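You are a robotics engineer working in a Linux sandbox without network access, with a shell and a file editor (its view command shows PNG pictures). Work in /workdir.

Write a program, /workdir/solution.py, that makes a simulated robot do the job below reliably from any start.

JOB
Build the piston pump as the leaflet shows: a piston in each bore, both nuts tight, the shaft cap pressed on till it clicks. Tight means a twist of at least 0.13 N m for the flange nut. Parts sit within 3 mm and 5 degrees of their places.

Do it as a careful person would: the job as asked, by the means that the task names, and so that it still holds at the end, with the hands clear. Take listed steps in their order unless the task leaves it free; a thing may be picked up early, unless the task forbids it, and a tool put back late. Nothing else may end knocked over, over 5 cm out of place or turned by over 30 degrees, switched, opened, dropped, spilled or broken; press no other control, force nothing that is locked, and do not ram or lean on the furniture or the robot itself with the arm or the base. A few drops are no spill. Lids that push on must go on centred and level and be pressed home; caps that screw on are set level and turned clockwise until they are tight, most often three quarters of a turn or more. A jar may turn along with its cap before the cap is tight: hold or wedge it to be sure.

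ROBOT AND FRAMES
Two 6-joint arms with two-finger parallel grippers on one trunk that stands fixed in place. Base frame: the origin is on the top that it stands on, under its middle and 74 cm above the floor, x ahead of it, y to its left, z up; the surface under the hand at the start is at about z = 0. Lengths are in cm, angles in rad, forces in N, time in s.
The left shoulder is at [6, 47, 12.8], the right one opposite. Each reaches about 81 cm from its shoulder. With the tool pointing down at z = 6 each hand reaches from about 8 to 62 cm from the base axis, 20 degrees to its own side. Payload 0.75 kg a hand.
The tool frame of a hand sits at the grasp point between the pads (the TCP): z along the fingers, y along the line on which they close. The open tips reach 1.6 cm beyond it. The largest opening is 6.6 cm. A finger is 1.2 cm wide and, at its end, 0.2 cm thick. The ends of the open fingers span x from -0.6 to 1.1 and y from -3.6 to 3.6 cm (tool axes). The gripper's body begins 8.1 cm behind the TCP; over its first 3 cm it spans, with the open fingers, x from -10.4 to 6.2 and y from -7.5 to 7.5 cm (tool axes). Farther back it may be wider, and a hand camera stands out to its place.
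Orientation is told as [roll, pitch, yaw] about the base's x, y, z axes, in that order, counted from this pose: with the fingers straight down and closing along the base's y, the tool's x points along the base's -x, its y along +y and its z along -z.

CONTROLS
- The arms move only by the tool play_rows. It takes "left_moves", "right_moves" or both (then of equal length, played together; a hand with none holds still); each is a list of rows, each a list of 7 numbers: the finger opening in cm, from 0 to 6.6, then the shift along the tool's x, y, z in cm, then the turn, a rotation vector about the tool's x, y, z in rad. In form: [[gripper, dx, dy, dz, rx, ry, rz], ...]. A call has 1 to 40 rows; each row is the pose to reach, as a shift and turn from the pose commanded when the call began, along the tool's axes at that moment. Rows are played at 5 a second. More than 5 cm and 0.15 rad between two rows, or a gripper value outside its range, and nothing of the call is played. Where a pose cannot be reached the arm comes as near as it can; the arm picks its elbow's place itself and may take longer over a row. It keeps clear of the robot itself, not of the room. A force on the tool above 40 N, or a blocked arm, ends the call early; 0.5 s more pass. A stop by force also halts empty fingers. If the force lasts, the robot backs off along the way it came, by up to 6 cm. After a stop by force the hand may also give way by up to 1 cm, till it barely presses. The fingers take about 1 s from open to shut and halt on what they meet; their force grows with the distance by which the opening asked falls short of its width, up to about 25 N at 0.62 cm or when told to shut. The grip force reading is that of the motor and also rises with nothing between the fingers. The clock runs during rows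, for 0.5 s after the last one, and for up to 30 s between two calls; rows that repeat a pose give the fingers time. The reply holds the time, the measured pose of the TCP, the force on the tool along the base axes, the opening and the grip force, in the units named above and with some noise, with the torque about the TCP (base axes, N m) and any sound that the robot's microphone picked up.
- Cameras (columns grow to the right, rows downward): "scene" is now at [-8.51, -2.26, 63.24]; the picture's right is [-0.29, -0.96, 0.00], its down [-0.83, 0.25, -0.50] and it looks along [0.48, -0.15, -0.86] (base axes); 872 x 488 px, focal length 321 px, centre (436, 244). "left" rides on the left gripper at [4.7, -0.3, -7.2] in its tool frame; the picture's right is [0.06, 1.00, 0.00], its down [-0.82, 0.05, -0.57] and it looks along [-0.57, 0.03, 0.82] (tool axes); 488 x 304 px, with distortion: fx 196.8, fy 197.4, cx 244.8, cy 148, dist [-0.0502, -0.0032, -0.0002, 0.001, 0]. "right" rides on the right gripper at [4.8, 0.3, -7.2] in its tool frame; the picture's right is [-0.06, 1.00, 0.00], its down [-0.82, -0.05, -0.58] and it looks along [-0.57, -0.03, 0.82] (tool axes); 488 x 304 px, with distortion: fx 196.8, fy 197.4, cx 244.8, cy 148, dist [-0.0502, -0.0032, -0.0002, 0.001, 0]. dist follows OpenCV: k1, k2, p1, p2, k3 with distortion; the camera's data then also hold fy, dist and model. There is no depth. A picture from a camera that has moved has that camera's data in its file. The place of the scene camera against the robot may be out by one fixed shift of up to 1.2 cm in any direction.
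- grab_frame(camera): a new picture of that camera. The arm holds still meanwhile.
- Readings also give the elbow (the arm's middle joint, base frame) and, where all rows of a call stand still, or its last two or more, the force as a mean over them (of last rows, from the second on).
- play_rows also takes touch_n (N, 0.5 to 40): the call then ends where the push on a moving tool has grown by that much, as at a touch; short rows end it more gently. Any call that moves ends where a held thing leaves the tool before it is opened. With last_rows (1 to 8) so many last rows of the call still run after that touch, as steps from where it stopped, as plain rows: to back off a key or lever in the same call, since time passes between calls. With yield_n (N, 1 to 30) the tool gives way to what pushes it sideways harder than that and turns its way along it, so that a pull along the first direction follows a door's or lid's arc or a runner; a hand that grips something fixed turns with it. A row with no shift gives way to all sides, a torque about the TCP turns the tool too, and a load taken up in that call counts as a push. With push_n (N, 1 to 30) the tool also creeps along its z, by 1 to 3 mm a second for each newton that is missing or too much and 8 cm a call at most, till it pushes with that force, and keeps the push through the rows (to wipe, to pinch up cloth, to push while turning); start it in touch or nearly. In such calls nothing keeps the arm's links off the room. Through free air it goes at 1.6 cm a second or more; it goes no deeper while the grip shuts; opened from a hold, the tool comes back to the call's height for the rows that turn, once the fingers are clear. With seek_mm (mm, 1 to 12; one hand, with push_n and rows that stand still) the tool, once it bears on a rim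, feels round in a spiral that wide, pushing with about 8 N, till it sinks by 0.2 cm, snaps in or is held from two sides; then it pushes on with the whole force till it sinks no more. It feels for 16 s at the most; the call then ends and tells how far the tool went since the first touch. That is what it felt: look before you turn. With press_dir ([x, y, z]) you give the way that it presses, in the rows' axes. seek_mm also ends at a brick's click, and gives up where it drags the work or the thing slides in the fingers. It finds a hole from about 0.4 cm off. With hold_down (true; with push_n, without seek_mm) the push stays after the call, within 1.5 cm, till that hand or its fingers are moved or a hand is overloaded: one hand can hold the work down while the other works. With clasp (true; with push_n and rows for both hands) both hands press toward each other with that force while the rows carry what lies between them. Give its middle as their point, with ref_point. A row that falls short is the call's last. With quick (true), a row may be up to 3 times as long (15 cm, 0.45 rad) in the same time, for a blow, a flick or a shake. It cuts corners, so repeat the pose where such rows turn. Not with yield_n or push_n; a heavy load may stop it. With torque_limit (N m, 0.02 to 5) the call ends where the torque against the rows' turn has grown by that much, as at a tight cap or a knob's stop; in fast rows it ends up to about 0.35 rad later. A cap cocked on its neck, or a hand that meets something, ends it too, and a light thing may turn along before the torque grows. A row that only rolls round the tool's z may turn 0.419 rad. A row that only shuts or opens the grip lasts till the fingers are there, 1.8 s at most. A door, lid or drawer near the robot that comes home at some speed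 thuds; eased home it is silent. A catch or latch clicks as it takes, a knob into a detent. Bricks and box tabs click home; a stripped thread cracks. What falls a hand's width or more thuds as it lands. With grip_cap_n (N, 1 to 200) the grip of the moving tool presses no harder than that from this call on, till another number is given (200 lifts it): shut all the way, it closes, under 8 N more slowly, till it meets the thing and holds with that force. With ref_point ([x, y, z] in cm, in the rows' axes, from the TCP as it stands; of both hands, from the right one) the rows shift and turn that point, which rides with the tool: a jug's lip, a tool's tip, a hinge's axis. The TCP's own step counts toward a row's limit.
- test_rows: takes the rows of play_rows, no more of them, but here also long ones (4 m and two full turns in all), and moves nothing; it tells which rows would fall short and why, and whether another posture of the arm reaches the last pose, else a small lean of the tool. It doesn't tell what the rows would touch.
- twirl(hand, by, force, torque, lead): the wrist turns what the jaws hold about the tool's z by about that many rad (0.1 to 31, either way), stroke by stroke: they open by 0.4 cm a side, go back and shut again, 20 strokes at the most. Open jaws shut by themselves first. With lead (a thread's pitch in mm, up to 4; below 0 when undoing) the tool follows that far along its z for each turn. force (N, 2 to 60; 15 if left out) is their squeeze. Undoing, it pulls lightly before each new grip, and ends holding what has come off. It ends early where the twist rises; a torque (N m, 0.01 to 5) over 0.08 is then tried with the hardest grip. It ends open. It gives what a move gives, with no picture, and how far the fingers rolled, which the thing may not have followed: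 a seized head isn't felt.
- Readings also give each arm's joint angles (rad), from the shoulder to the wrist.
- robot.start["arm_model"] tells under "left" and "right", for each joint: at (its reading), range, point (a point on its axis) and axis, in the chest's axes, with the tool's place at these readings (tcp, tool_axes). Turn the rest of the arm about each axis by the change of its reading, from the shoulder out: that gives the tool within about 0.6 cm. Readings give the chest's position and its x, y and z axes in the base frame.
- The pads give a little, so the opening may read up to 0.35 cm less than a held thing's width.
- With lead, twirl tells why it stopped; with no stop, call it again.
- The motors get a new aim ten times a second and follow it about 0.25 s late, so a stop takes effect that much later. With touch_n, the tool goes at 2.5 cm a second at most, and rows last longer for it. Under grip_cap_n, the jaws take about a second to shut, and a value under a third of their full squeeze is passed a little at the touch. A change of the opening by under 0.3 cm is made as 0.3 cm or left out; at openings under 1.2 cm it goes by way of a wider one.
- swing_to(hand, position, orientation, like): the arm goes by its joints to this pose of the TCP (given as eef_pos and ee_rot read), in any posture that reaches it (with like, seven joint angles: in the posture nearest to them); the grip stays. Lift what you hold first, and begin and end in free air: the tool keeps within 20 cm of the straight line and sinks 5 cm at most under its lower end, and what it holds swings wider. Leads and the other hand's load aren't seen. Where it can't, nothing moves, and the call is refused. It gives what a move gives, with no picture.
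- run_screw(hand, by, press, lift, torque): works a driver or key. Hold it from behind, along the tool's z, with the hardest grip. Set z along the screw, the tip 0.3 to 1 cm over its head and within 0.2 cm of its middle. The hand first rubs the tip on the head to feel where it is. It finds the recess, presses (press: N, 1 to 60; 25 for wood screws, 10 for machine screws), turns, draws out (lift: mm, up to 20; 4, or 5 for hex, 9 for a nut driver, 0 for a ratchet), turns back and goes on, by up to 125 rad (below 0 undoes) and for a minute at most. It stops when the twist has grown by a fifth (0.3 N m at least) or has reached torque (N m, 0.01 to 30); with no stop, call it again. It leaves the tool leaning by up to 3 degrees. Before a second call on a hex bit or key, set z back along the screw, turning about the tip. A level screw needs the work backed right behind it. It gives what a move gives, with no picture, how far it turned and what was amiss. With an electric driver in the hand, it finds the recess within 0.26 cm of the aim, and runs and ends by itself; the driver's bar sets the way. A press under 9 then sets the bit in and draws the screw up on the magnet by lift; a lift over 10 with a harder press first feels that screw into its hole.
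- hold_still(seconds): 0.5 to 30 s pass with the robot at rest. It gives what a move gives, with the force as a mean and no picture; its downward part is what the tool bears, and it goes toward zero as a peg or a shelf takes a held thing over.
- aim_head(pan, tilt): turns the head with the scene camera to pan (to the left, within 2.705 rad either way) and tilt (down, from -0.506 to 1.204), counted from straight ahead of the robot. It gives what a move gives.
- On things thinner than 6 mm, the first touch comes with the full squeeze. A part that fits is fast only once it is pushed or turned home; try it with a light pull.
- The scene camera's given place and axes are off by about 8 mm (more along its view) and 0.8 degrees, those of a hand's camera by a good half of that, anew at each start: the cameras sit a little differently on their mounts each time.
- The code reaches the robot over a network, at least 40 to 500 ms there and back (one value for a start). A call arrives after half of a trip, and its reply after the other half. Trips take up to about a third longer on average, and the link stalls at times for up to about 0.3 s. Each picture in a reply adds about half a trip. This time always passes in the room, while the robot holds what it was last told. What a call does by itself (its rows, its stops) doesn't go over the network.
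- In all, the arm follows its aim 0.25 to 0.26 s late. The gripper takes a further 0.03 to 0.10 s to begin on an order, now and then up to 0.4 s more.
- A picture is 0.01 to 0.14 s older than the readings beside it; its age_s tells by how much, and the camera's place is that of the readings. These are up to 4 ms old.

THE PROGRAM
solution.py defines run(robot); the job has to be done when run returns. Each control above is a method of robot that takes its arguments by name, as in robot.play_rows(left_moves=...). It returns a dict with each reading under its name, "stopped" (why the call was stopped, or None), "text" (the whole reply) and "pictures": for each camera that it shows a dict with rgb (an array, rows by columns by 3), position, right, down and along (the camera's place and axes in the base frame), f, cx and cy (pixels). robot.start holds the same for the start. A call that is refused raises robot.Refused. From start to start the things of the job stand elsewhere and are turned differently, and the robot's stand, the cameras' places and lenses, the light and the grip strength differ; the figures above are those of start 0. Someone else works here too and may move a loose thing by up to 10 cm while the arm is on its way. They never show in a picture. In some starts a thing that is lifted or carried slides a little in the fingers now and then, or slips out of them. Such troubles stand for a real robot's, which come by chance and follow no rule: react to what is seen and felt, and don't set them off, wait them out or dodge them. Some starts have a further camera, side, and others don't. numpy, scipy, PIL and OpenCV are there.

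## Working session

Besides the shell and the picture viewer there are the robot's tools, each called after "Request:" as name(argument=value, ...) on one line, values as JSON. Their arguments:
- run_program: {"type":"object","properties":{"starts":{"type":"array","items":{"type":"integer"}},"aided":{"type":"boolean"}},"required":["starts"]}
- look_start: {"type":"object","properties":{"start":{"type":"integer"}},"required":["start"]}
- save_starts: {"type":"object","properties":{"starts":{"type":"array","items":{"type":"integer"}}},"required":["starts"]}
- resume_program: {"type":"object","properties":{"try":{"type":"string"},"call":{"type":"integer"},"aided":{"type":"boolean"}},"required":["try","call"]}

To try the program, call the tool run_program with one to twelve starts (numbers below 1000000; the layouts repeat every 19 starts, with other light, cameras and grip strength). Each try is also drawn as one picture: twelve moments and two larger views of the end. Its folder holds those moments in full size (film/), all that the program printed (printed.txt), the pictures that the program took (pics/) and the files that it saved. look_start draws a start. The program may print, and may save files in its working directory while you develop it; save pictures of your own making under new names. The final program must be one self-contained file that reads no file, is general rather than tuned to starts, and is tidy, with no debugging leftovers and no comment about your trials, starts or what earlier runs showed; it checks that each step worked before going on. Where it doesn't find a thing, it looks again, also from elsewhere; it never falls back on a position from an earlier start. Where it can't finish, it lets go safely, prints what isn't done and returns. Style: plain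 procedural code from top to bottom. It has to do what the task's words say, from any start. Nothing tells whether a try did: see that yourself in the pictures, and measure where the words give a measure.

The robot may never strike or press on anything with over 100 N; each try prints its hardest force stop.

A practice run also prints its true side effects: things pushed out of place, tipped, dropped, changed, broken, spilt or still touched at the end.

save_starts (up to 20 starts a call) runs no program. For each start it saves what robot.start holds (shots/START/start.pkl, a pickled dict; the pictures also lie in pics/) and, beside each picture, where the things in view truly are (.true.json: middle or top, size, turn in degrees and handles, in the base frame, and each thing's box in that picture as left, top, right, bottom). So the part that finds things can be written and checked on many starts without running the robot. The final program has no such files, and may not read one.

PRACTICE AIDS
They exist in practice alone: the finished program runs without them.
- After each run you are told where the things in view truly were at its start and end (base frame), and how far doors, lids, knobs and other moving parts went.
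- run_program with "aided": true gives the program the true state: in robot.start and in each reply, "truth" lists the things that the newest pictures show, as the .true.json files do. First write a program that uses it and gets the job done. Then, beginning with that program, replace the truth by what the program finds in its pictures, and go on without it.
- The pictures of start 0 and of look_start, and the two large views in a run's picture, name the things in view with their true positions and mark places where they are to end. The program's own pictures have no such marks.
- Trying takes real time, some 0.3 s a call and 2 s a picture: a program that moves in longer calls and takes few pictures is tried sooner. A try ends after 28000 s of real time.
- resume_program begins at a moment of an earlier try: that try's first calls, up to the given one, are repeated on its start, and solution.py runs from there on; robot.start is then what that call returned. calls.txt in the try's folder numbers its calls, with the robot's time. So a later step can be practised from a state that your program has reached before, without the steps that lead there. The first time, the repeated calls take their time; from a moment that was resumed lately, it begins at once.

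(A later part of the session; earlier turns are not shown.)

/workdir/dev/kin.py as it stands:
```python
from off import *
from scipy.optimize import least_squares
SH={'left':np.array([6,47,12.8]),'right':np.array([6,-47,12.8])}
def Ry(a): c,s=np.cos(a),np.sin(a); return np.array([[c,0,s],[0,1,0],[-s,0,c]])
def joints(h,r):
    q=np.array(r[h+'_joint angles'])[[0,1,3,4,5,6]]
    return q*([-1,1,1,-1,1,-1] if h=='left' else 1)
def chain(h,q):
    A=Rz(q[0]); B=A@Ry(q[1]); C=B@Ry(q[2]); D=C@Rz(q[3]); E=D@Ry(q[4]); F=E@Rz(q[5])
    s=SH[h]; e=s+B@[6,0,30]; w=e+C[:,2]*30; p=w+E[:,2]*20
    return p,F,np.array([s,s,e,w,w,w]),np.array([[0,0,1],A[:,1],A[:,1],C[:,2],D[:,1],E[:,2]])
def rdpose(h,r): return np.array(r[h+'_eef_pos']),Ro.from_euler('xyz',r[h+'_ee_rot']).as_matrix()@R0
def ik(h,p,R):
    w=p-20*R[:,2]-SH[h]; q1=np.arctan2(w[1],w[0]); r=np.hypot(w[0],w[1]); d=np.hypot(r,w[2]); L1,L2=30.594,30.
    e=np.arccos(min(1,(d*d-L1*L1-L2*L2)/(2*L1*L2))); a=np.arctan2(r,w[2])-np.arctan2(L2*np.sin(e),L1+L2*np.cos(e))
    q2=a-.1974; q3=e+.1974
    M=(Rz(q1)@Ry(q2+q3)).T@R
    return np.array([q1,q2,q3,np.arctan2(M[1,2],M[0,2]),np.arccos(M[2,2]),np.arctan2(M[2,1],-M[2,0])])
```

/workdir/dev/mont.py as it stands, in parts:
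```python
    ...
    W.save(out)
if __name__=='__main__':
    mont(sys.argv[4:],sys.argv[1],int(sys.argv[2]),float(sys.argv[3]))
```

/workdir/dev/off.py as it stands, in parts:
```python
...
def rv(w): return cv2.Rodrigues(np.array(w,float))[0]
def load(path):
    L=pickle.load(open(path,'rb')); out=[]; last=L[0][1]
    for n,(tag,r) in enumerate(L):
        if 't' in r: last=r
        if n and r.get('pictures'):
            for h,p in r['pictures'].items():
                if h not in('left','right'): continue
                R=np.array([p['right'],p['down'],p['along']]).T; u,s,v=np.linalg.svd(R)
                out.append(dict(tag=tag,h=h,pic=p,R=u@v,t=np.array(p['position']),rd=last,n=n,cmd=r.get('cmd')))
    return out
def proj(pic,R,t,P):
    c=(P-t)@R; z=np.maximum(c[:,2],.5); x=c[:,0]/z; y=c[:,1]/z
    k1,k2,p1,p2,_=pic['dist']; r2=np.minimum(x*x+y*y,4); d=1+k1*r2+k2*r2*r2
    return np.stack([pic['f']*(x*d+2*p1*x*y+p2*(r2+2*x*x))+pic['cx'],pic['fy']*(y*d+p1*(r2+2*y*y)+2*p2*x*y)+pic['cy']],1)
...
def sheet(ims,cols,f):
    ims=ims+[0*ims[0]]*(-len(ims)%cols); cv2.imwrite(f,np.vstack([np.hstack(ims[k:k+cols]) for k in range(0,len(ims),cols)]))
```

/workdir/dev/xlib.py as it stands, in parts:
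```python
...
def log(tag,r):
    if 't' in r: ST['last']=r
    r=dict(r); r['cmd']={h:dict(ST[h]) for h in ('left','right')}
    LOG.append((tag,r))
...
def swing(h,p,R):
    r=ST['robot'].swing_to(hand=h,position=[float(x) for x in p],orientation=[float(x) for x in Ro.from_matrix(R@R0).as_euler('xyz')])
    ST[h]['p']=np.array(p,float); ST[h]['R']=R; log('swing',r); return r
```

View /tmp/c.png

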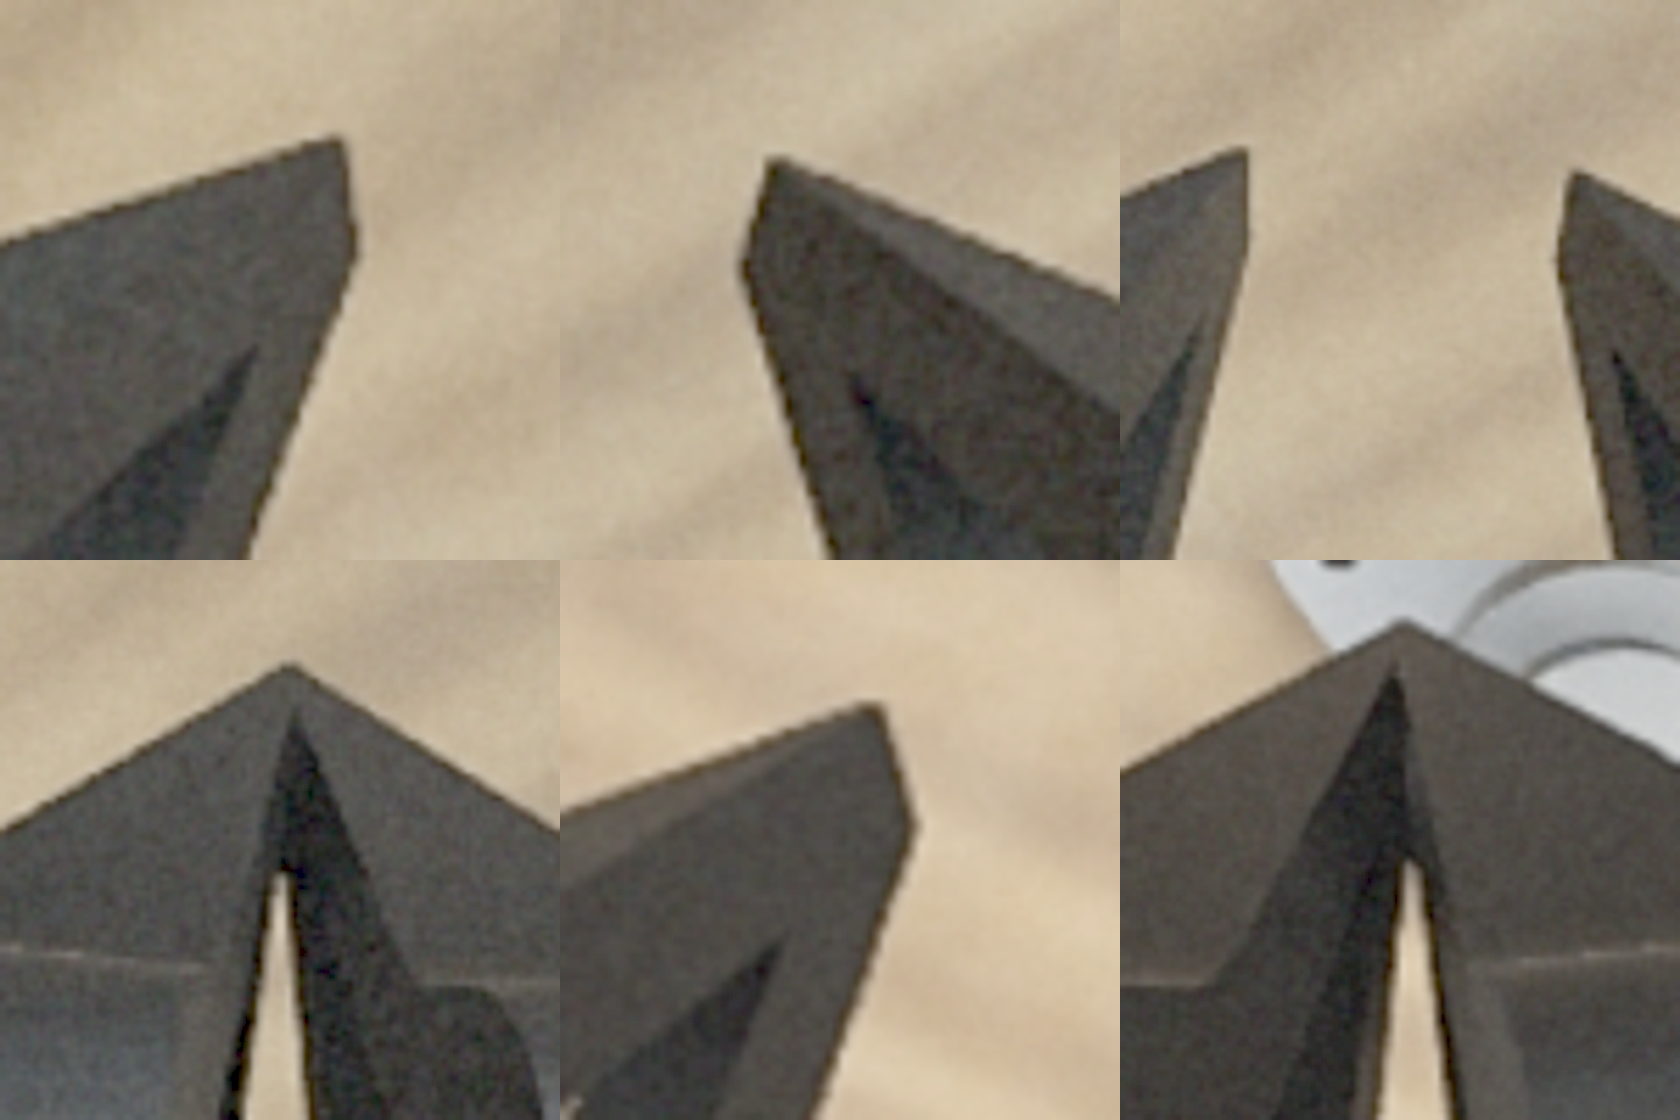

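```bash
cd /workdir/dev; cat > f1.py <<'E'
from kin import *
import glob,json
V=[v for v in load('../runs/006_start0/log.pkl') if v['tag']=='fing']
for v in V: v['id']=(0,v['h']); v['w']=v['rd'][v['h']+'_width']
for s in range(1,19):
    st=pickle.load(open(f'../shots/{s}/start.pkl','rb'))
    for h in('left','right'):
        p=st['pictures'][h]; R=np.array([p['right'],p['down'],p['along']]).T; u,_,vv=np.linalg.svd(R)
        V.append(dict(h=h,pic=p,R=u@vv,t=np.array(p['position']),rd=st,id=(s,h),w=st[h+'_width']))
N={}
for v in V:
    p,R=rdpose(v['h'],v['rd']); v['mt']=R.T@(v['t']-p); v['mR']=R.T@v['R']; N.setdefault(v['h'],[]).append(np.r_[v['mt'],Ro.from_matrix(v['mR']).as_rotvec()])
    v['im']=cv2.GaussianBlur(v['pic']['rgb'].astype(np.float32),(0,0),.6)
for h in N: print(h,np.mean(N[h],0).round(4).tolist(),np.std(N[h],0)); N[h]=np.mean(N[h],0)
print([v['w'] for v in V])
ids=sorted(set(v['id'] for v in V))
X={i:np.zeros(6) for i in ids}
X[0,'right'][:3]=[.28,-.08,.33]; X[0,'left'][:3]=[-.1,-.23,-.9]
# lines: A (z param), B (x param), C (z param)
G=np.array([.6,.15,.25,.2, 0,1.6,0,0, -.6,0,-.25,.05])
def model(G,w):
    P=[];T=[];K=[]
    for s in(1,-1):
        for d in np.linspace(.25,3.2,14): P.append([G[0]+G[2]*d,s*(w/2+G[1]+G[3]*d),1.6-d]); T.append([G[2],s*G[3],-1]); K.append(0)
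        for x in np.linspace(-.4,.4,5): P.append([x,s*(w/2+G[4]+G[6]*x),G[5]+G[7]*x]); T.append([1,s*G[6],G[7]]); K.append(1)
        for d in np.linspace(.25,6,24): P.append([G[8]+G[10]*d,s*(w/2+G[9]+G[11]*d),1.6-d]); T.append([G[10],s*G[11],-1]); K.append(2)
    return np.array(P),np.array(T),np.array(K)
def cam(v,x):
    R=rv(N[v['h']][3:]); return R@rv(x[3:]),N[v['h']][:3]+R@x[:3]
def pr(v,G,x):
    P,T,K=model(G,v['w']); R,t=cam(v,x); uv=proj(v['pic'],R,t,P); d=proj(v['pic'],R,t,P+.01*T)-uv
    n=np.stack([-d[:,1],d[:,0]],1); return uv,n/np.linalg.norm(n,axis=1)[:,None],K
def srch(v,uv,n,K,W):
    s=np.arange(-W-1,W+1.01,.5); Xx=(uv[:,None]+n[:,None]*s[None,:,None]).astype(np.float32)
    I=cv2.remap(v['im'],Xx[...,0],Xx[...,1],cv2.INTER_CUBIC,borderMode=cv2.BORDER_REPLICATE).mean(2)
    sg=np.repeat([1,-1],len(K)//2)*np.array([-1,1,1])[K]
    g=(I[:,2:]-I[:,:-2])*sg[:,None]; s=s[1:-1]
    dark=np.where(sg[:,None]>0,np.minimum.accumulate(I[:,2:],1)*0+np.roll(I,2,1)[:,2:]*0+I[:,:-2],I[:,2:])
    sc=g/(20+dark); j=sc[:,1:-1].argmax(1)+1; k=np.arange(len(j))
    for _ in range(3): j=np.clip(j+(g[k,np.minimum(j+1,len(s)-1)]>g[k,j])-(g[k,j-1]>g[k,j])*1,1,len(s)-2)
    a,b,c=g[k,j-1],g[k,j],g[k,j+1]
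    return s[j]+np.clip(.25*(a-c)/np.minimum(a-2*b+c,-1e-6),-.5,.5),np.clip((b-5)/20,0,1)*(uv[:,1]<298)
def solve(VV,W,freeG):
    global G
    n=12+6*len(ids); H=np.zeros((n,n)); b=np.zeros(n); rs=[]
    for v in VV:
        if v['w']<1: continue
        x=X[v['id']]; uv,nn,K=pr(v,G,x); off,w=srch(v,uv,nn,K,W); J=np.zeros((len(K),n)); o=12+6*ids.index(v['id'])
        for k in range(12*freeG): e=np.zeros(12); e[k]=1e-4; J[:,k]=((pr(v,G+e,x)[0]-uv)*nn).sum(1)/1e-4
        for k in range(6): e=np.zeros(6); e[k]=1e-4; J[:,o+k]=((pr(v,G,x+e)[0]-uv)*nn).sum(1)/1e-4
        w=w/(1+(off/(W/3))**2)/.3**2/3; H+=J.T@(J*w[:,None]); b+=J.T@(w*off); rs.append(off[w>.01]); v['res']=np.median(abs(off[w>.01])) if (w>.01).any() else 9
    pri=np.r_[np.ones(12)*.1,np.tile(1/np.array([.25,.25,.5,.007,.007,.007])**2,len(ids))]
    cur=np.r_[np.zeros(12),np.concatenate([X[i] for i in ids])]
    d=np.linalg.solve(H+np.diag(pri),b-pri*cur); G=G+d[:12]
    for k,i in enumerate(ids): X[i]=X[i]+d[12+6*k:18+6*k]
    print(W,np.median(np.abs(np.concatenate(rs))),G)
if __name__=='__main__':
  for W in(20,14,10,8,6,4,3,2,2): solve(V[:14],W,1)
  print(X[0,'left'],X[0,'right'])
  for W in(25,20,14,10,8,6,4,3): solve(V,W,0)
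  for W in(3,2,2,2): solve(V,W,1)
  for i in ids: print(i,X[i][:3],np.degrees(X[i][3:]),[round(v.get('res',0),2) for v in V if v['id']==i])
  A=np.array([X[i] for i in ids]); print(A.mean(0),A.std(0))
  ims=[]
  for v in V[7:13:2]+V[14:23]:
    im=cv2.resize(v['pic']['rgb'],None,fx=2,fy=2,interpolation=cv2.INTER_CUBIC)[...,::-1].copy()
    for u in pr(v,G,X[v['id']])[0]: cv2.circle(im,tuple(np.round(((u+.5)*2-.5)*16).astype(int)),20,(255,0,255),-1,cv2.LINE_AA,4)
    ims.append(im[150:560,170:810])
  sheet(ims,3,'/tmp/f.png')
E
python3 f1.py
```

```text
right [4.7404, 0.3242, -7.0799, -0.4686, -0.4981, 1.574] [0.131 0.102 0.038 0.001 0.001 0.001]
left [4.7549, -0.2835, -7.1415, -0.4898, -0.4619, 1.4594] [0.046 0.038 0.02  0.001 0.001 0.001]
[6.6, 5.8, 4.5, 3.0, 1.6, 0.0, 6.6, 6.6, 5.8, 4.5, 3.0, 1.6, 0.0, 6.6, 6.6, 6.6, 6.6, 6.6, 6.59, 6.59, 6.59, 6.59, 6.59, 6.59, 6.61, 6.61, 6.6, 6.6, 6.6, 6.6, 6.59, 6.59, 6.59, 6.59, 6.61, 6.61, 6.6, 6.6, 6.61, 6.61, 6.6, 6.6, 6.6, 6.6, 6.61, 6.61, 6.59, 6.59, 6.6, 6.6]
20 5.114284682238563 [ 0.594  0.229  0.22   0.344 -0.038  3.618  0.547  3.919 -0.465  0.022 -0.342  0.088]
14 0.3769735816019227 [ 0.671  0.206  0.204  0.426  0.341  6.859  2.5   14.288 -0.328 -0.006 -0.364  0.101]
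10 0.10117691151878791 [ 0.916  0.131  0.201  0.439  0.954 10.908  2.314 13.104  0.037 -0.026 -0.366  0.102]
8 0.0945140652901329 [ 0.93   0.116  0.198  0.444  1.761 15.28   1.991 11.355  0.054 -0.029 -0.368  0.103]
6 0.09066752045074342 [ 0.589  0.244  0.2    0.444  1.346 15.349  1.991 11.355 -0.455  0.003 -0.365  0.103]
4 0.09678796251357605 [ 0.586  0.248  0.201  0.44   1.346 15.349  1.991 11.355 -0.465  0.004 -0.364  0.103]
3 0.09417871073255082 [ 0.586  0.248  0.201  0.44   1.346 15.349  1.991 11.355 -0.468  0.006 -0.363  0.102]
2 0.09532220204211754 [ 0.586  0.249  0.201  0.44   1.346 15.349  1.991 11.355 -0.469  0.006 -0.363  0.102]
2 0.09301465382531568 [ 0.587  0.247  0.201  0.44   1.346 15.349  1.991 11.355 -0.469  0.006 -0.363  0.102]
[-0.187 -0.097 -0.606  0.001  0.009 -0.006] [ 0.276  0.074  0.542 -0.002 -0.013  0.002]
25 3.66934069354368 [ 0.587  0.247  0.201  0.44   1.346 15.349  1.991 11.355 -0.469  0.006 -0.363  0.102]
20 0.27188860270095916 [ 0.587  0.247  0.201  0.44   1.346 15.349  1.991 11.355 -0.469  0.006 -0.363  0.102]
14 0.16074229377335483 [ 0.587  0.247  0.201  0.44   1.346 15.349  1.991 11.355 -0.469  0.006 -0.363  0.102]
10 0.12367582523907554 [ 0.587  0.247  0.201  0.44   1.346 15.349  1.991 11.355 -0.469  0.006 -0.363  0.102]
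8 0.10856371336689002 [ 0.587  0.247  0.201  0.44   1.346 15.349  1.991 11.355 -0.469  0.006 -0.363  0.102]
6 0.10234263854326756 [ 0.587  0.247  0.201  0.44   1.346 15.349  1.991 11.355 -0.469  0.006 -0.363  0.102]
4 0.09857647243761536 [ 0.587  0.247  0.201  0.44   1.346 15.349  1.991 11.355 -0.469  0.006 -0.363  0.102]
3 0.09333776792803052 [ 0.587  0.247  0.201  0.44   1.346 15.349  1.991 11.355 -0.469  0.006 -0.363  0.102]
3 0.09278537100160643 [ 0.872  0.24   0.199  0.43   1.579 16.292  2.203 11.405 -0.135  0.    -0.368  0.102]
2 0.09177922542209957 [ 0.869  0.237  0.198  0.433  1.568 16.178  2.353 11.381 -0.143  0.002 -0.366  0.101]
2 0.08441577436582465 [ 0.87   0.232  0.198  0.434  1.564 16.005  2.583 11.542 -0.145  0.003 -0.366  0.101]
2 0.08343490242645576 [ 0.87   0.234  0.198  0.434  1.598 16.062  2.778 11.799 -0.144  0.003 -0.366  0.101]
(0, 'left') [-0.172 -0.251 -0.839] [ 0.369  0.525 -0.303] [np.float64(0.1), np.float64(0.09), np.float64(0.09), np.float64(0.12), np.float64(0.11), 0, np.float64(0.1)]
(0, 'right') [ 0.258 -0.09   0.313] [ 0.155 -0.754  0.111] [np.float64(0.07), np.float64(0.1), np.float64(0.07), np.float64(0.1), np.float64(0.11), 0, np.float64(0.08)]
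(1, 'left') [-0.709 -0.725 -0.951] [-0.073  0.127 -0.238] [np.float64(0.11)]
(1, 'right') [ 0.508 -0.339 -0.475] [-0.085  0.143 -0.104] [np.float64(0.06)]
(2, 'left') [-0.135  0.682 -0.069] [ 0.362  1.464 -0.567] [np.float64(0.22)]
(2, 'right') [ 0.538  0.21  -0.114] [-0.299  0.293  0.371] [np.float64(0.06)]
(3, 'left') [-0.239  0.099  0.855] [-0.16   0.234  0.248] [np.float64(0.1)]
(3, 'right') [ 0.24   0.582 -0.075] [-0.417 -0.119  0.114] [np.float64(0.11)]
(4, 'left') [-0.063  0.062 -0.006] [ 0.243  0.017 -0.033] [np.float64(0.07)]
(4, 'right') [-0.074 -0.156  0.101] [ 0.095 -0.225  0.466] [np.float64(0.06)]
(5, 'left') [-0.117 -0.246  0.36 ] [-0.082  0.272 -0.107] [np.float64(0.12)]
(5, 'right') [-0.277  0.064  0.172] [-0.321  0.202  0.385] [np.float64(0.07)]
(6, 'left') [-0.205 -0.254  0.56 ] [-0.151  0.427 -0.157] [np.float64(0.07)]
(6, 'right') [ 0.204 -0.325  0.042] [-0.168 -0.244 -0.258] [np.float64(0.08)]
(7, 'left') [-0.206 -0.112  1.2  ] [0.294 0.012 0.065] [np.float64(0.07)]
(7, 'right') [-0.466  0.     0.082] [-0.299 -0.092  0.762] [np.float64(0.07)]
(8, 'left') [-0.308  0.079  0.808] [0.011 0.212 0.278] [np.float64(0.07)]
(8, 'right') [ 0.088 -0.403 -0.332] [ 0.185 -0.184  0.281] [np.float64(0.06)]
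(9, 'left') [-0.256 -0.071 -0.802] [0.126 0.206 0.56 ] [np.float64(0.07)]
(9, 'right') [ 0.027  0.249 -0.18 ] [-0.248  0.007  0.018] [np.float64(0.12)]
(10, 'left') [ 0.106 -0.137  0.123] [0.063 0.287 0.346] [np.float64(0.07)]
(10, 'right') [0.006 0.117 0.279] [-0.534 -0.458  0.413] [np.float64(0.05)]
(11, 'left') [ 0.069 -0.162 -0.253] [-0.125  0.054  0.277] [np.float64(0.07)]
(11, 'right') [-0.075 -0.075 -0.508] [0.5   0.159 0.186] [np.float64(0.08)]
(12, 'left') [-0.045  0.411 -0.644] [0.011 0.441 0.343] [np.float64(0.1)]
(12, 'right') [-0.022  0.103 -0.538] [-0.039 -0.58   0.175] [np.float64(0.08)]
(13, 'left') [-0.262  0.027  0.288] [ 0.013  0.325 -0.147] [np.float64(0.07)]
(13, 'right') [-0.423  0.017  0.546] [-0.309 -0.474 -0.329] [np.float64(0.16)]
(14, 'left') [-0.146 -0.201  0.082] [ 0.091  0.107 -0.605] [np.float64(0.1)]
(14, 'right') [-0.011  0.114 -0.437] [-0.184  0.476  0.3  ] [np.float64(0.07)]
(15, 'left') [ 0.59   0.126 -0.16 ] [0.353 0.525 0.178] [np.float64(0.08)]
(15, 'right') [-0.288  0.187  0.388] [ 0.096 -0.015 -0.07 ] [np.float64(0.09)]
(16, 'left') [0.183 0.527 0.051] [-0.061  0.484 -0.221] [np.float64(0.08)]
(16, 'right') [-0.647  0.113 -0.214] [ 0.026  0.099 -0.159] [np.float64(0.09)]
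(17, 'left') [ 0.172 -0.362  0.373] [0.16  0.103 0.328] [np.float64(0.07)]
(17, 'right') [ 0.001 -0.042 -1.104] [ 0.47  -0.132  0.382] [np.float64(0.09)]
(18, 'left') [ 0.029 -0.263  0.177] [-0.312  0.253 -0.184] [np.float64(0.06)]
(18, 'right') [-0.121  0.385  0.723] [-0.024 -0.545  0.166] [np.float64(0.09)]
[-0.059 -0.002 -0.005 -0.     0.002  0.002] [0.28  0.284 0.51  0.004 0.007 0.005]
```

```bash
cd /workdir/dev; sed -i 's/np.array(\[-1,1,1\])\[K\]/np.array([-1,-1,1])[K]/; s/^G=np.array.*/G=np.array([.87,.23,.2,.43, 0,1.6,0,0, -.14,0,-.366,.1])/; s/np.linspace(-.4,.4,5)/np.linspace(0.05,.7,5)/; s/for W in(20,14,10,8,6,4,3,2,2): solve(V\[:14\],W,1)/for W in(8,6,4): solve(V[:14],W,0)/' f1.py; cat >> f1.py <<'E'
  for v in V[:3]+V[7:9]+V[14:24]: print(v['id'],v['mt'],Ro.from_matrix(v['mR']).as_rotvec())
E
python3 f1.py | grep -v "^(.*np.float"
```

```text
right [4.7404, 0.3242, -7.0799, -0.4686, -0.4981, 1.574] [0.131 0.102 0.038 0.001 0.001 0.001]
left [4.7549, -0.2835, -7.1415, -0.4898, -0.4619, 1.4594] [0.046 0.038 0.02  0.001 0.001 0.001]
[6.6, 5.8, 4.5, 3.0, 1.6, 0.0, 6.6, 6.6, 5.8, 4.5, 3.0, 1.6, 0.0, 6.6, 6.6, 6.6, 6.6, 6.6, 6.59, 6.59, 6.59, 6.59, 6.59, 6.59, 6.61, 6.61, 6.6, 6.6, 6.6, 6.6, 6.59, 6.59, 6.59, 6.59, 6.61, 6.61, 6.6, 6.6, 6.61, 6.61, 6.6, 6.6, 6.6, 6.6, 6.61, 6.61, 6.59, 6.59, 6.6, 6.6]
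8 1.6708060783179726 [ 0.87   0.23   0.2    0.43   0.     1.6    0.     0.    -0.14   0.    -0.366  0.1  ]
6 0.13150811621870895 [ 0.87   0.23   0.2    0.43   0.     1.6    0.     0.    -0.14   0.    -0.366  0.1  ]
4 0.13353012444900467 [ 0.87   0.23   0.2    0.43   0.     1.6    0.     0.    -0.14   0.    -0.366  0.1  ]
[-0.165 -0.222 -0.849  0.009  0.009 -0.005] [ 0.254 -0.055  0.297  0.006 -0.013  0.002]
25 3.221252652157868 [ 0.87   0.23   0.2    0.43   0.     1.6    0.     0.    -0.14   0.    -0.366  0.1  ]
20 0.3014154290638474 [ 0.87   0.23   0.2    0.43   0.     1.6    0.     0.    -0.14   0.    -0.366  0.1  ]
14 0.18792145835856247 [ 0.87   0.23   0.2    0.43   0.     1.6    0.     0.    -0.14   0.    -0.366  0.1  ]
10 0.16861910182421952 [ 0.87   0.23   0.2    0.43   0.     1.6    0.     0.    -0.14   0.    -0.366  0.1  ]
8 0.16296729411670202 [ 0.87   0.23   0.2    0.43   0.     1.6    0.     0.    -0.14   0.    -0.366  0.1  ]
6 0.15868521166424537 [ 0.87   0.23   0.2    0.43   0.     1.6    0.     0.    -0.14   0.    -0.366  0.1  ]
4 0.15122564262994898 [ 0.87   0.23   0.2    0.43   0.     1.6    0.     0.    -0.14   0.    -0.366  0.1  ]
3 0.14341983253156007 [ 0.87   0.23   0.2    0.43   0.     1.6    0.     0.    -0.14   0.    -0.366  0.1  ]
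3 0.13908584734188836 [ 0.873  0.217  0.197  0.437 -0.009  1.627  0.022  0.045 -0.118 -0.004 -0.368  0.102]
2 0.09039127469241061 [ 0.874  0.215  0.197  0.438 -0.01   1.627  0.022  0.046 -0.123 -0.001 -0.366  0.101]
2 0.08687704875395785 [ 0.875  0.211  0.197  0.438 -0.009  1.628  0.022  0.046 -0.121 -0.002 -0.367  0.101]
2 0.0894422579419085 [ 0.875  0.211  0.197  0.439 -0.009  1.628  0.021  0.043 -0.122 -0.001 -0.366  0.101]
[-0.047 -0.001 -0.003 -0.     0.001  0.002] [0.287 0.267 0.541 0.004 0.006 0.005]
(0, 'right') [ 4.827  0.399 -7.067] [-0.467 -0.498  1.574]
(0, 'right') [ 4.825  0.408 -7.078] [-0.467 -0.498  1.574]
(0, 'right') [ 4.83   0.399 -7.077] [-0.467 -0.497  1.574]
(0, 'left') [ 4.769 -0.301 -7.159] [-0.489 -0.461  1.458]
(0, 'left') [ 4.788 -0.304 -7.129] [-0.49  -0.462  1.46 ]
(1, 'left') [ 4.706 -0.234 -7.158] [-0.491 -0.461  1.459]
(1, 'right') [ 4.602  0.377 -7.095] [-0.47  -0.497  1.573]
(2, 'left') [ 4.8   -0.314 -7.148] [-0.491 -0.462  1.459]
(2, 'right') [ 4.876  0.196 -7.092] [-0.47  -0.498  1.574]
(3, 'left') [ 4.724 -0.26  -7.13 ] [-0.49  -0.461  1.46 ]
(3, 'right') [ 4.609  0.37  -7.074] [-0.468 -0.497  1.575]
(4, 'left') [ 4.77  -0.235 -7.167] [-0.489 -0.462  1.458]
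(4, 'right') [ 4.756  0.43  -7.116] [-0.469 -0.499  1.573]
(5, 'left') [ 4.756 -0.323 -7.177] [-0.489 -0.461  1.461]
(5, 'right') [ 4.848  0.12  -7.087] [-0.47  -0.498  1.574]
```

View /tmp/f.png

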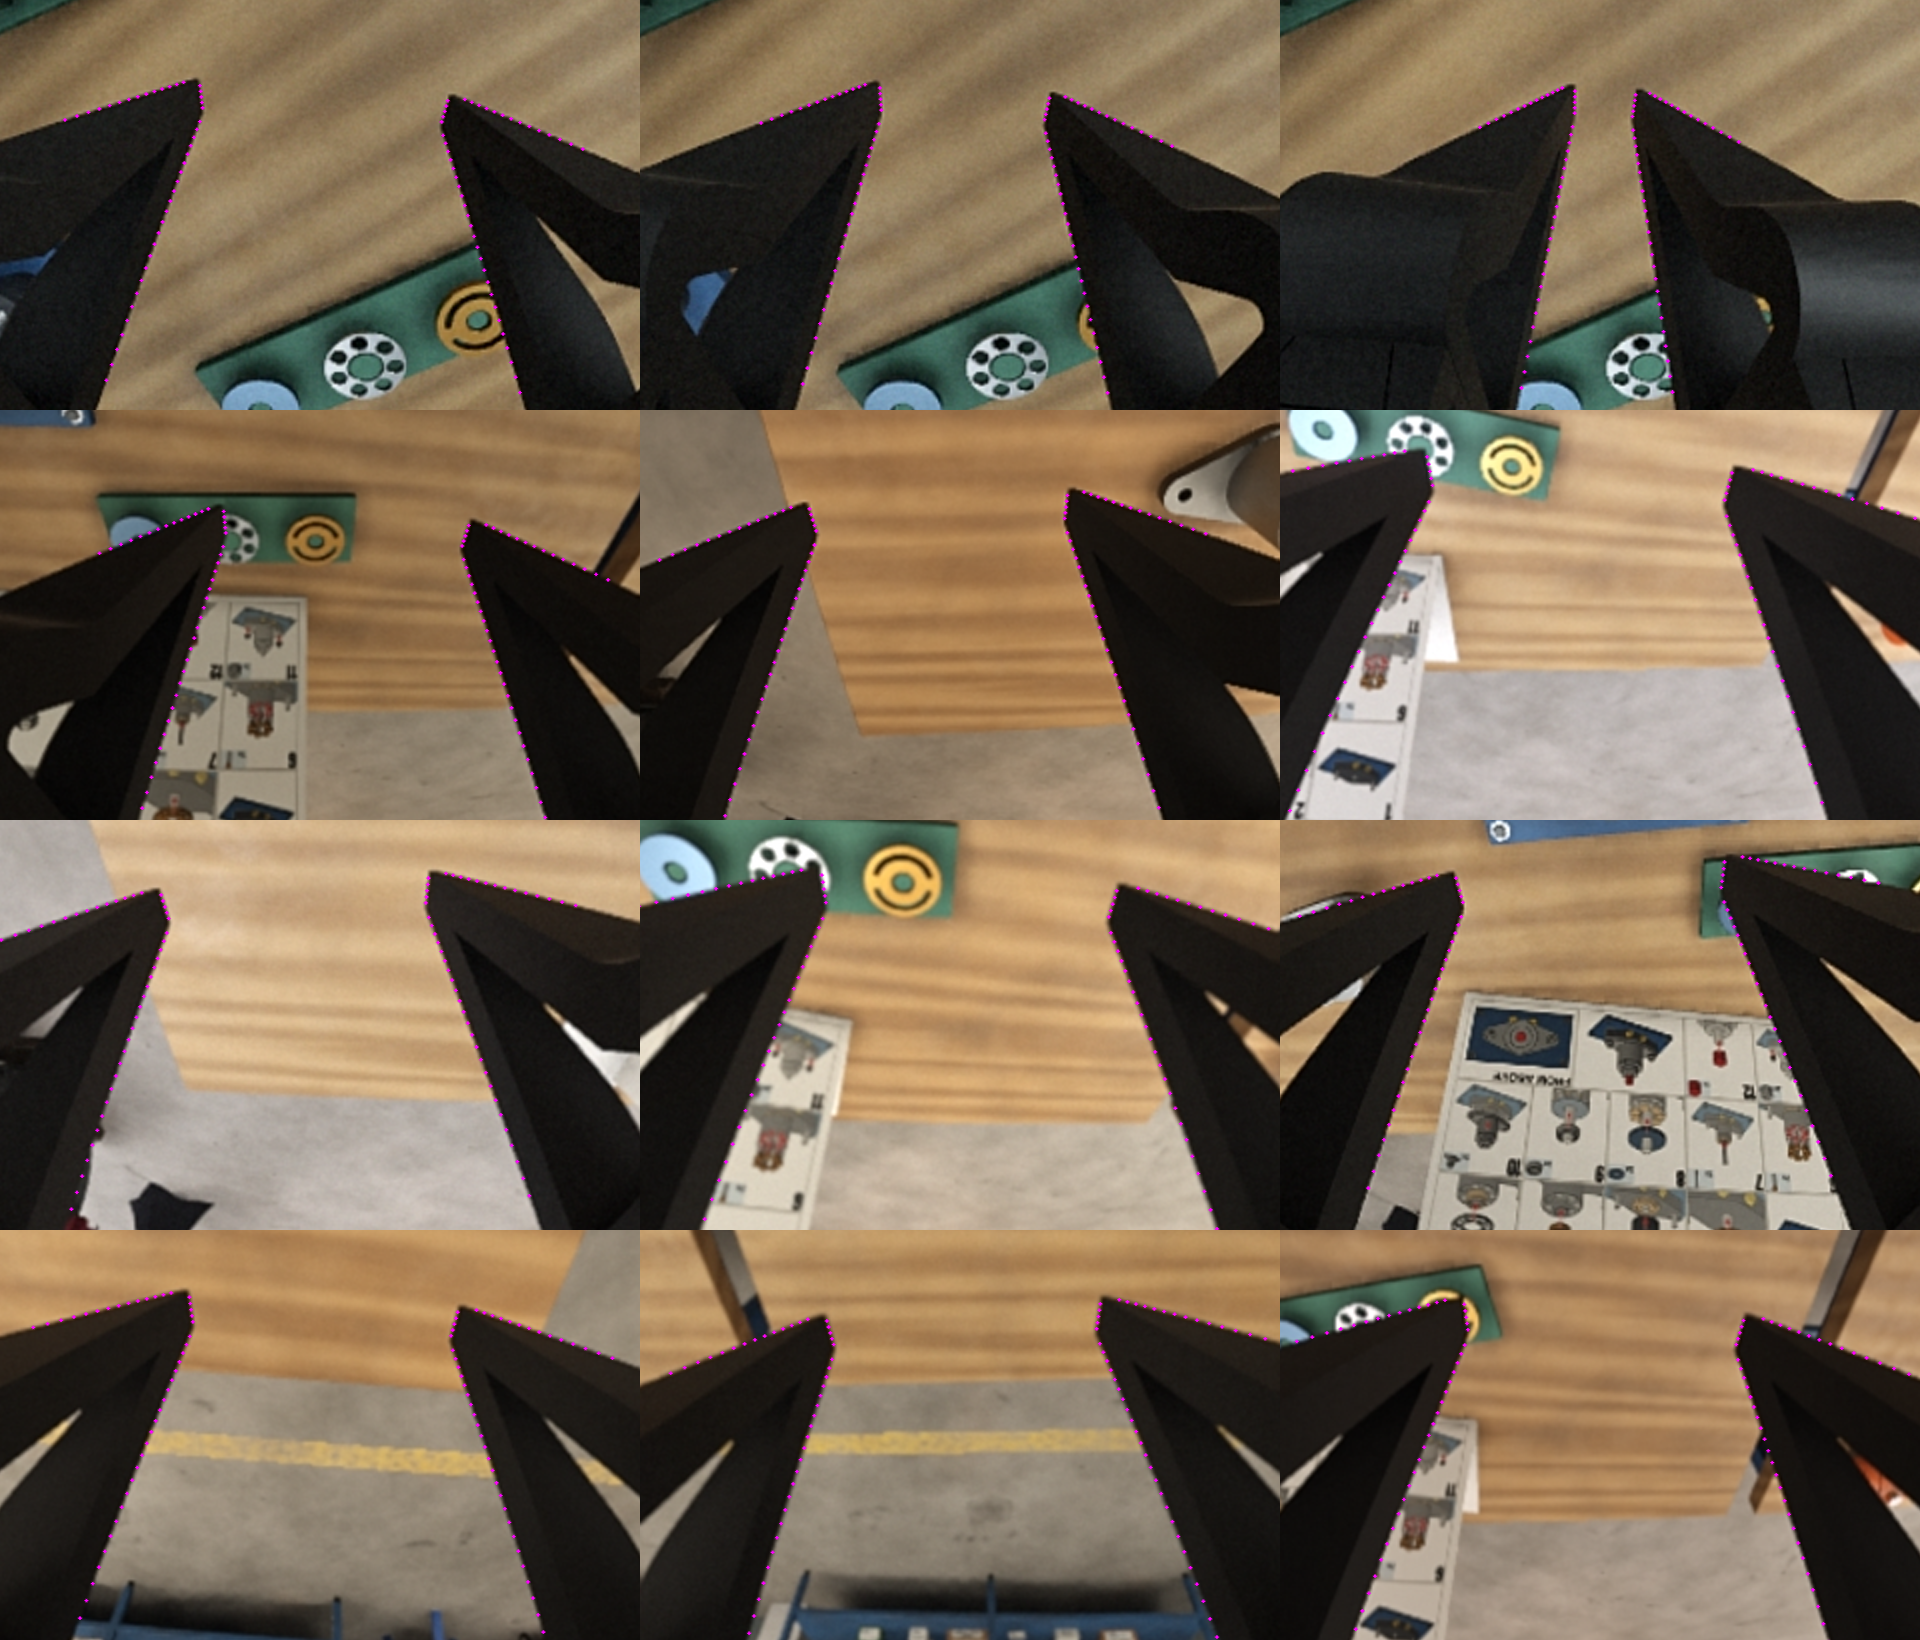

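```bash
cd /workdir/dev; cat > f2.py <<'E'
from kin import *
V=load('../runs/004_start0/log.pkl')
for h in('left','right'):
    A=[];B=[];D=[]
    for v in V:
        if v['h']!=h: continue
        p,R=rdpose(h,v['rd']); A.append(np.c_[R,np.eye(3)]); B.append(v['t']-p)
        D.append(p-chain(h,joints(h,v['rd']))[0])
    M=np.array([a[:,:3].T@b for a,b in zip(A,B)])
    A=np.vstack(A);B=np.concatenate(B); x=np.linalg.lstsq(A,B,rcond=None)[0]; print(h,x,np.std(A@x-B),M.mean(0),M.std(0),np.mean(D,0),np.std(D,0))
for s in range(19):
    st=pickle.load(open(f'../shots/{s}/start.pkl','rb'))
    print(s,[ (rdpose(h,st)[0]-chain(h,joints(h,st))[0]).round(2) for h in('left','right')],st['chest position'],[st[h+'_eef_pos'] for h in ('left','right')],list(st['pictures']))
print(st['pictures']['left'].keys(), st.keys())
print(st['arm_model']['right'])
E
python3 f2.py
```

```text
left [ 4.761 -0.272 -7.146 -0.047  0.003 -0.004] 0.01664908242554335 [ 4.784 -0.297 -7.145] [0.03  0.025 0.02 ] [-0.019  0.039  0.035] [0.031 0.025 0.034]
right [ 4.756  0.287 -7.168 -0.135  0.064 -0.072] 0.014171186467845206 [ 4.773  0.341 -7.105] [0.095 0.105 0.027] [-0.018 -0.033  0.025] [0.029 0.021 0.029]
0 [array([ 0.02,  0.03, -0.02]), array([ 0.02, -0.05,  0.04])] [0.0, -0.0, 12.8] [[27.86, 31.27, 34.52], [39.61, -46.98, 20.45]] ['scene', 'right', 'left']
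1 [array([-0.01,  0.01,  0.03]), array([-0.  ,  0.01,  0.03])] [-0.01, -0.01, 12.81] [[28.0, 34.45, 27.2], [39.59, -47.03, 20.44]] ['scene', 'right', 'left', 'side']
2 [array([ 0.01,  0.01, -0.02]), array([-0.04,  0.01,  0.06])] [-0.0, 0.01, 12.79] [[28.22, 30.98, 32.65], [39.55, -46.99, 20.4]] ['scene', 'right', 'left', 'side']
3 [array([-0.02,  0.06,  0.03]), array([-0.02, -0.05,  0.06])] [0.01, 0.01, 12.79] [[32.18, 26.81, 24.07], [28.42, -5.76, 26.91]] ['scene', 'right', 'left', 'side']
4 [array([-0.02,  0.01,  0.  ]), array([-0.05, -0.02, -0.03])] [-0.01, -0.02, 12.79] [[39.62, 47.05, 20.47], [28.94, -38.75, 34.18]] ['scene', 'right', 'left']
5 [array([-0.06,  0.01,  0.01]), array([-0.  ,  0.  ,  0.03])] [-0.0, 0.0, 12.8] [[28.52, 42.79, 30.97], [39.59, -46.97, 20.44]] ['scene', 'right', 'left', 'side']
6 [array([-0.04,  0.  , -0.02]), array([-0.05, -0.03,  0.01])] [0.01, -0.01, 12.8] [[39.71, 46.94, 29.42], [29.86, -38.69, 29.86]] ['scene', 'right', 'left', 'side']
7 [array([-0.02,  0.03,  0.05]), array([-0.08, -0.01,  0.03])] [0.0, -0.01, 12.79] [[29.08, 30.19, 32.19], [39.58, -47.07, 20.43]] ['scene', 'right', 'left', 'side']
8 [array([-0.05,  0.03,  0.07]), array([-0.03, -0.02,  0.01])] [-0.0, 0.0, 12.79] [[27.86, 31.26, 34.75], [39.61, -46.95, 20.48]] ['scene', 'right', 'left', 'side']
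9 [array([-0.01,  0.05,  0.02]), array([-0.05, -0.02,  0.06])] [0.01, 0.0, 12.78] [[30.77, 17.62, 24.05], [34.6, -7.63, 23.84]] ['scene', 'right', 'left', 'side']
10 [array([-0.  , -0.01,  0.01]), array([-0.03,  0.02,  0.06])] [0.0, 0.0, 12.79] [[33.55, 36.04, 29.44], [39.58, -46.97, 20.4]] ['scene', 'right', 'left', 'side']
11 [array([ 0.01,  0.02, -0.03]), array([-0.06,  0.01,  0.06])] [-0.0, 0.01, 12.81] [[28.66, 20.77, 28.18], [34.46, -8.28, 26.07]] ['scene', 'right', 'left']
12 [array([-0.02, -0.  ,  0.07]), array([-0.02, -0.04,  0.08])] [-0.01, 0.01, 12.8] [[34.7, 23.39, 24.09], [34.43, -8.57, 23.96]] ['scene', 'right', 'left', 'side']
13 [array([-0.02, -0.06,  0.1 ]), array([-0.02, -0.05,  0.04])] [0.01, -0.01, 12.81] [[38.06, 27.71, 24.06], [28.53, -5.27, 26.68]] ['scene', 'right', 'left', 'side']
14 [array([-0.  ,  0.03,  0.03]), array([ 0.  , -0.07,  0.07])] [-0.0, -0.01, 12.81] [[35.33, 22.42, 24.09], [34.5, -8.06, 23.91]] ['scene', 'right', 'left', 'side']
15 [array([-0.01,  0.03, -0.01]), array([-0.01, -0.03,  0.02])] [0.0, -0.0, 12.82] [[32.85, 25.97, 28.89], [28.43, -5.74, 23.91]] ['scene', 'right', 'left', 'side']
16 [array([-0.03,  0.04,  0.03]), array([-0.02, -0.07,  0.04])] [0.01, -0.0, 12.8] [[29.41, 19.75, 31.35], [34.21, -9.3, 23.9]] ['scene', 'right', 'left']
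17 [array([-0.05, -0.02,  0.06]), array([-0.04, -0.06,  0.05])] [0.02, -0.0, 12.8] [[31.79, 27.22, 24.11], [35.11, -4.91, 23.83]] ['scene', 'right', 'left']
18 [array([-0.02,  0.04,  0.07]), array([-0.01, -0.05, -0.  ])] [-0.01, 0.0, 12.79] [[28.88, 2.82, 23.89], [28.39, -21.29, 29.52]] ['scene', 'right', 'left', 'side']
dict_keys(['position', 'right', 'down', 'along', 'f', 'cx', 'cy', 'fy', 'dist', 'model', 'age_s', 'rgb']) dict_keys(['stopped', 'text', 't', 'left_eef_pos', 'left_ee_rot', 'left_force', 'left_wrist_torque', 'left_width', 'left_grasp_force', 'left_joint angles', 'left_elbow', 'right_eef_pos', 'right_ee_rot', 'right_force', 'right_wrist_torque', 'right_width', 'right_grasp_force', 'right_joint angles', 'right_elbow', 'chest position', 'chest axes', 'pictures', 'arm_model'])
{'at': [0.85486, -0.03246, 0.0, 1.38457, -0.00035, 1.79751, 0.85364], 'range': [[-3.05433, 3.05433], [-1.81514, 1.22173], [0.0, 0.0], [0.03491, 3.10669], [-3.05433, 3.05433], [-1.8326, 2.19911], [-3.05433, 3.05433]], 'point': [[6.0, -47.0, -4.8], [6.0, -47.0, 0.0], [6.0, -47.0, 0.0], [9.27, -43.24, 30.18], [22.08, -28.51, 34.52], [28.48, -21.15, 36.69], [28.43, -21.21, 26.22]], 'axis': [[0.0, 0.0, 1.0], [-0.7545, 0.6563, 0.0], [0.0, 0.0, 0.0], [-0.7545, 0.6563, 0.0], [0.6406, 0.7365, 0.217], [-0.7545, 0.6563, -0.0003], [-0.005, -0.0062, -1.0]], 'slides': [False, False, False, False, False, False, False], 'tcp': [28.39, -21.27, 16.72], 'tool_axes': [[-1.0, -0.0003, 0.0042], [-0.0004, 1.0, -0.0062], [-0.0042, -0.0062, -1.0]]}
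```

```bash
cd /workdir/dev; cat x3.py; cat o7.py; ls /tmp/*.png; python3 -c "import matplotlib; print(matplotlib.__version__)"
```

```text
def run(robot):
    init(robot); h='right'
    try:
        for p,tilt in (([23.5,0,16],.2),([28,-30,18],0)):
            p=np.array(p,float); R=ori(azi(h,p),tilt)
            go(h,p+[0,0,3],R); r=swing(h,p,R); print(r['text'][-500:])
            q0=ik(h,p,R); A=np.array([.02,.05,.04,.03,.03,.02])
            for k in list(range(1,11))+list(range(9,-11,-1))+list(range(-9,1)):
                goq(h,[q0+A*k/10],tag='tri')
            goq(h,[q0+A*.5,q0+A],tag='step')
            for k in range(5): log('hold',robot.hold_still(seconds=.5*2**k))
            goq(h,[q0,q0-A],tag='step')
            for k in range(5): log('hold',robot.hold_still(seconds=.5*2**k))
            for sg in(1,-1):
                goq(h,[q0+sg*A*(-1)**(k//2)*(.6-.035*(k//2*2)/1.1) for k in range(18)]+[q0],tag='dither')
    finally: save()
from kin import *
h='right'
L=pickle.load(open(sys.argv[1],'rb'))
q0=None
for tag,r in L[1:]:
        c=r['cmd'][h]; qc=ik(h,c['p'],c['R']); q=joints(h,r); p,R=rdpose(h,r); pf,Rf,_,_=chain(h,q)
        if tag=='swing': q0=qc
        if q0 is None: continue
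        print(tag[:4].ljust(5)+f"{r['t']:5.1f} {1e3*(qc-q0)[1]:4.0f}"+' | '+' '.join(f'{x:5.1f}' for x in 1e3*(q-q0)),'| p-fk',(p-pf).round(2),(1e3*Ro.from_matrix(R@Rf.T).as_rotvec()).round(1), 'left',r['left_eef_pos'],r['left_ee_rot'],r['right_force'])
/tmp/c.png
/tmp/f.png
/tmp/s.pngTraceback (most recent call last):
  File "<string>", line 1, in <module>
    import matplotlib; print(matplotlib.__version__)
    ^^^^^^^^^^^^^^^^^
ModuleNotFoundError: No module named 'matplotlib'
```

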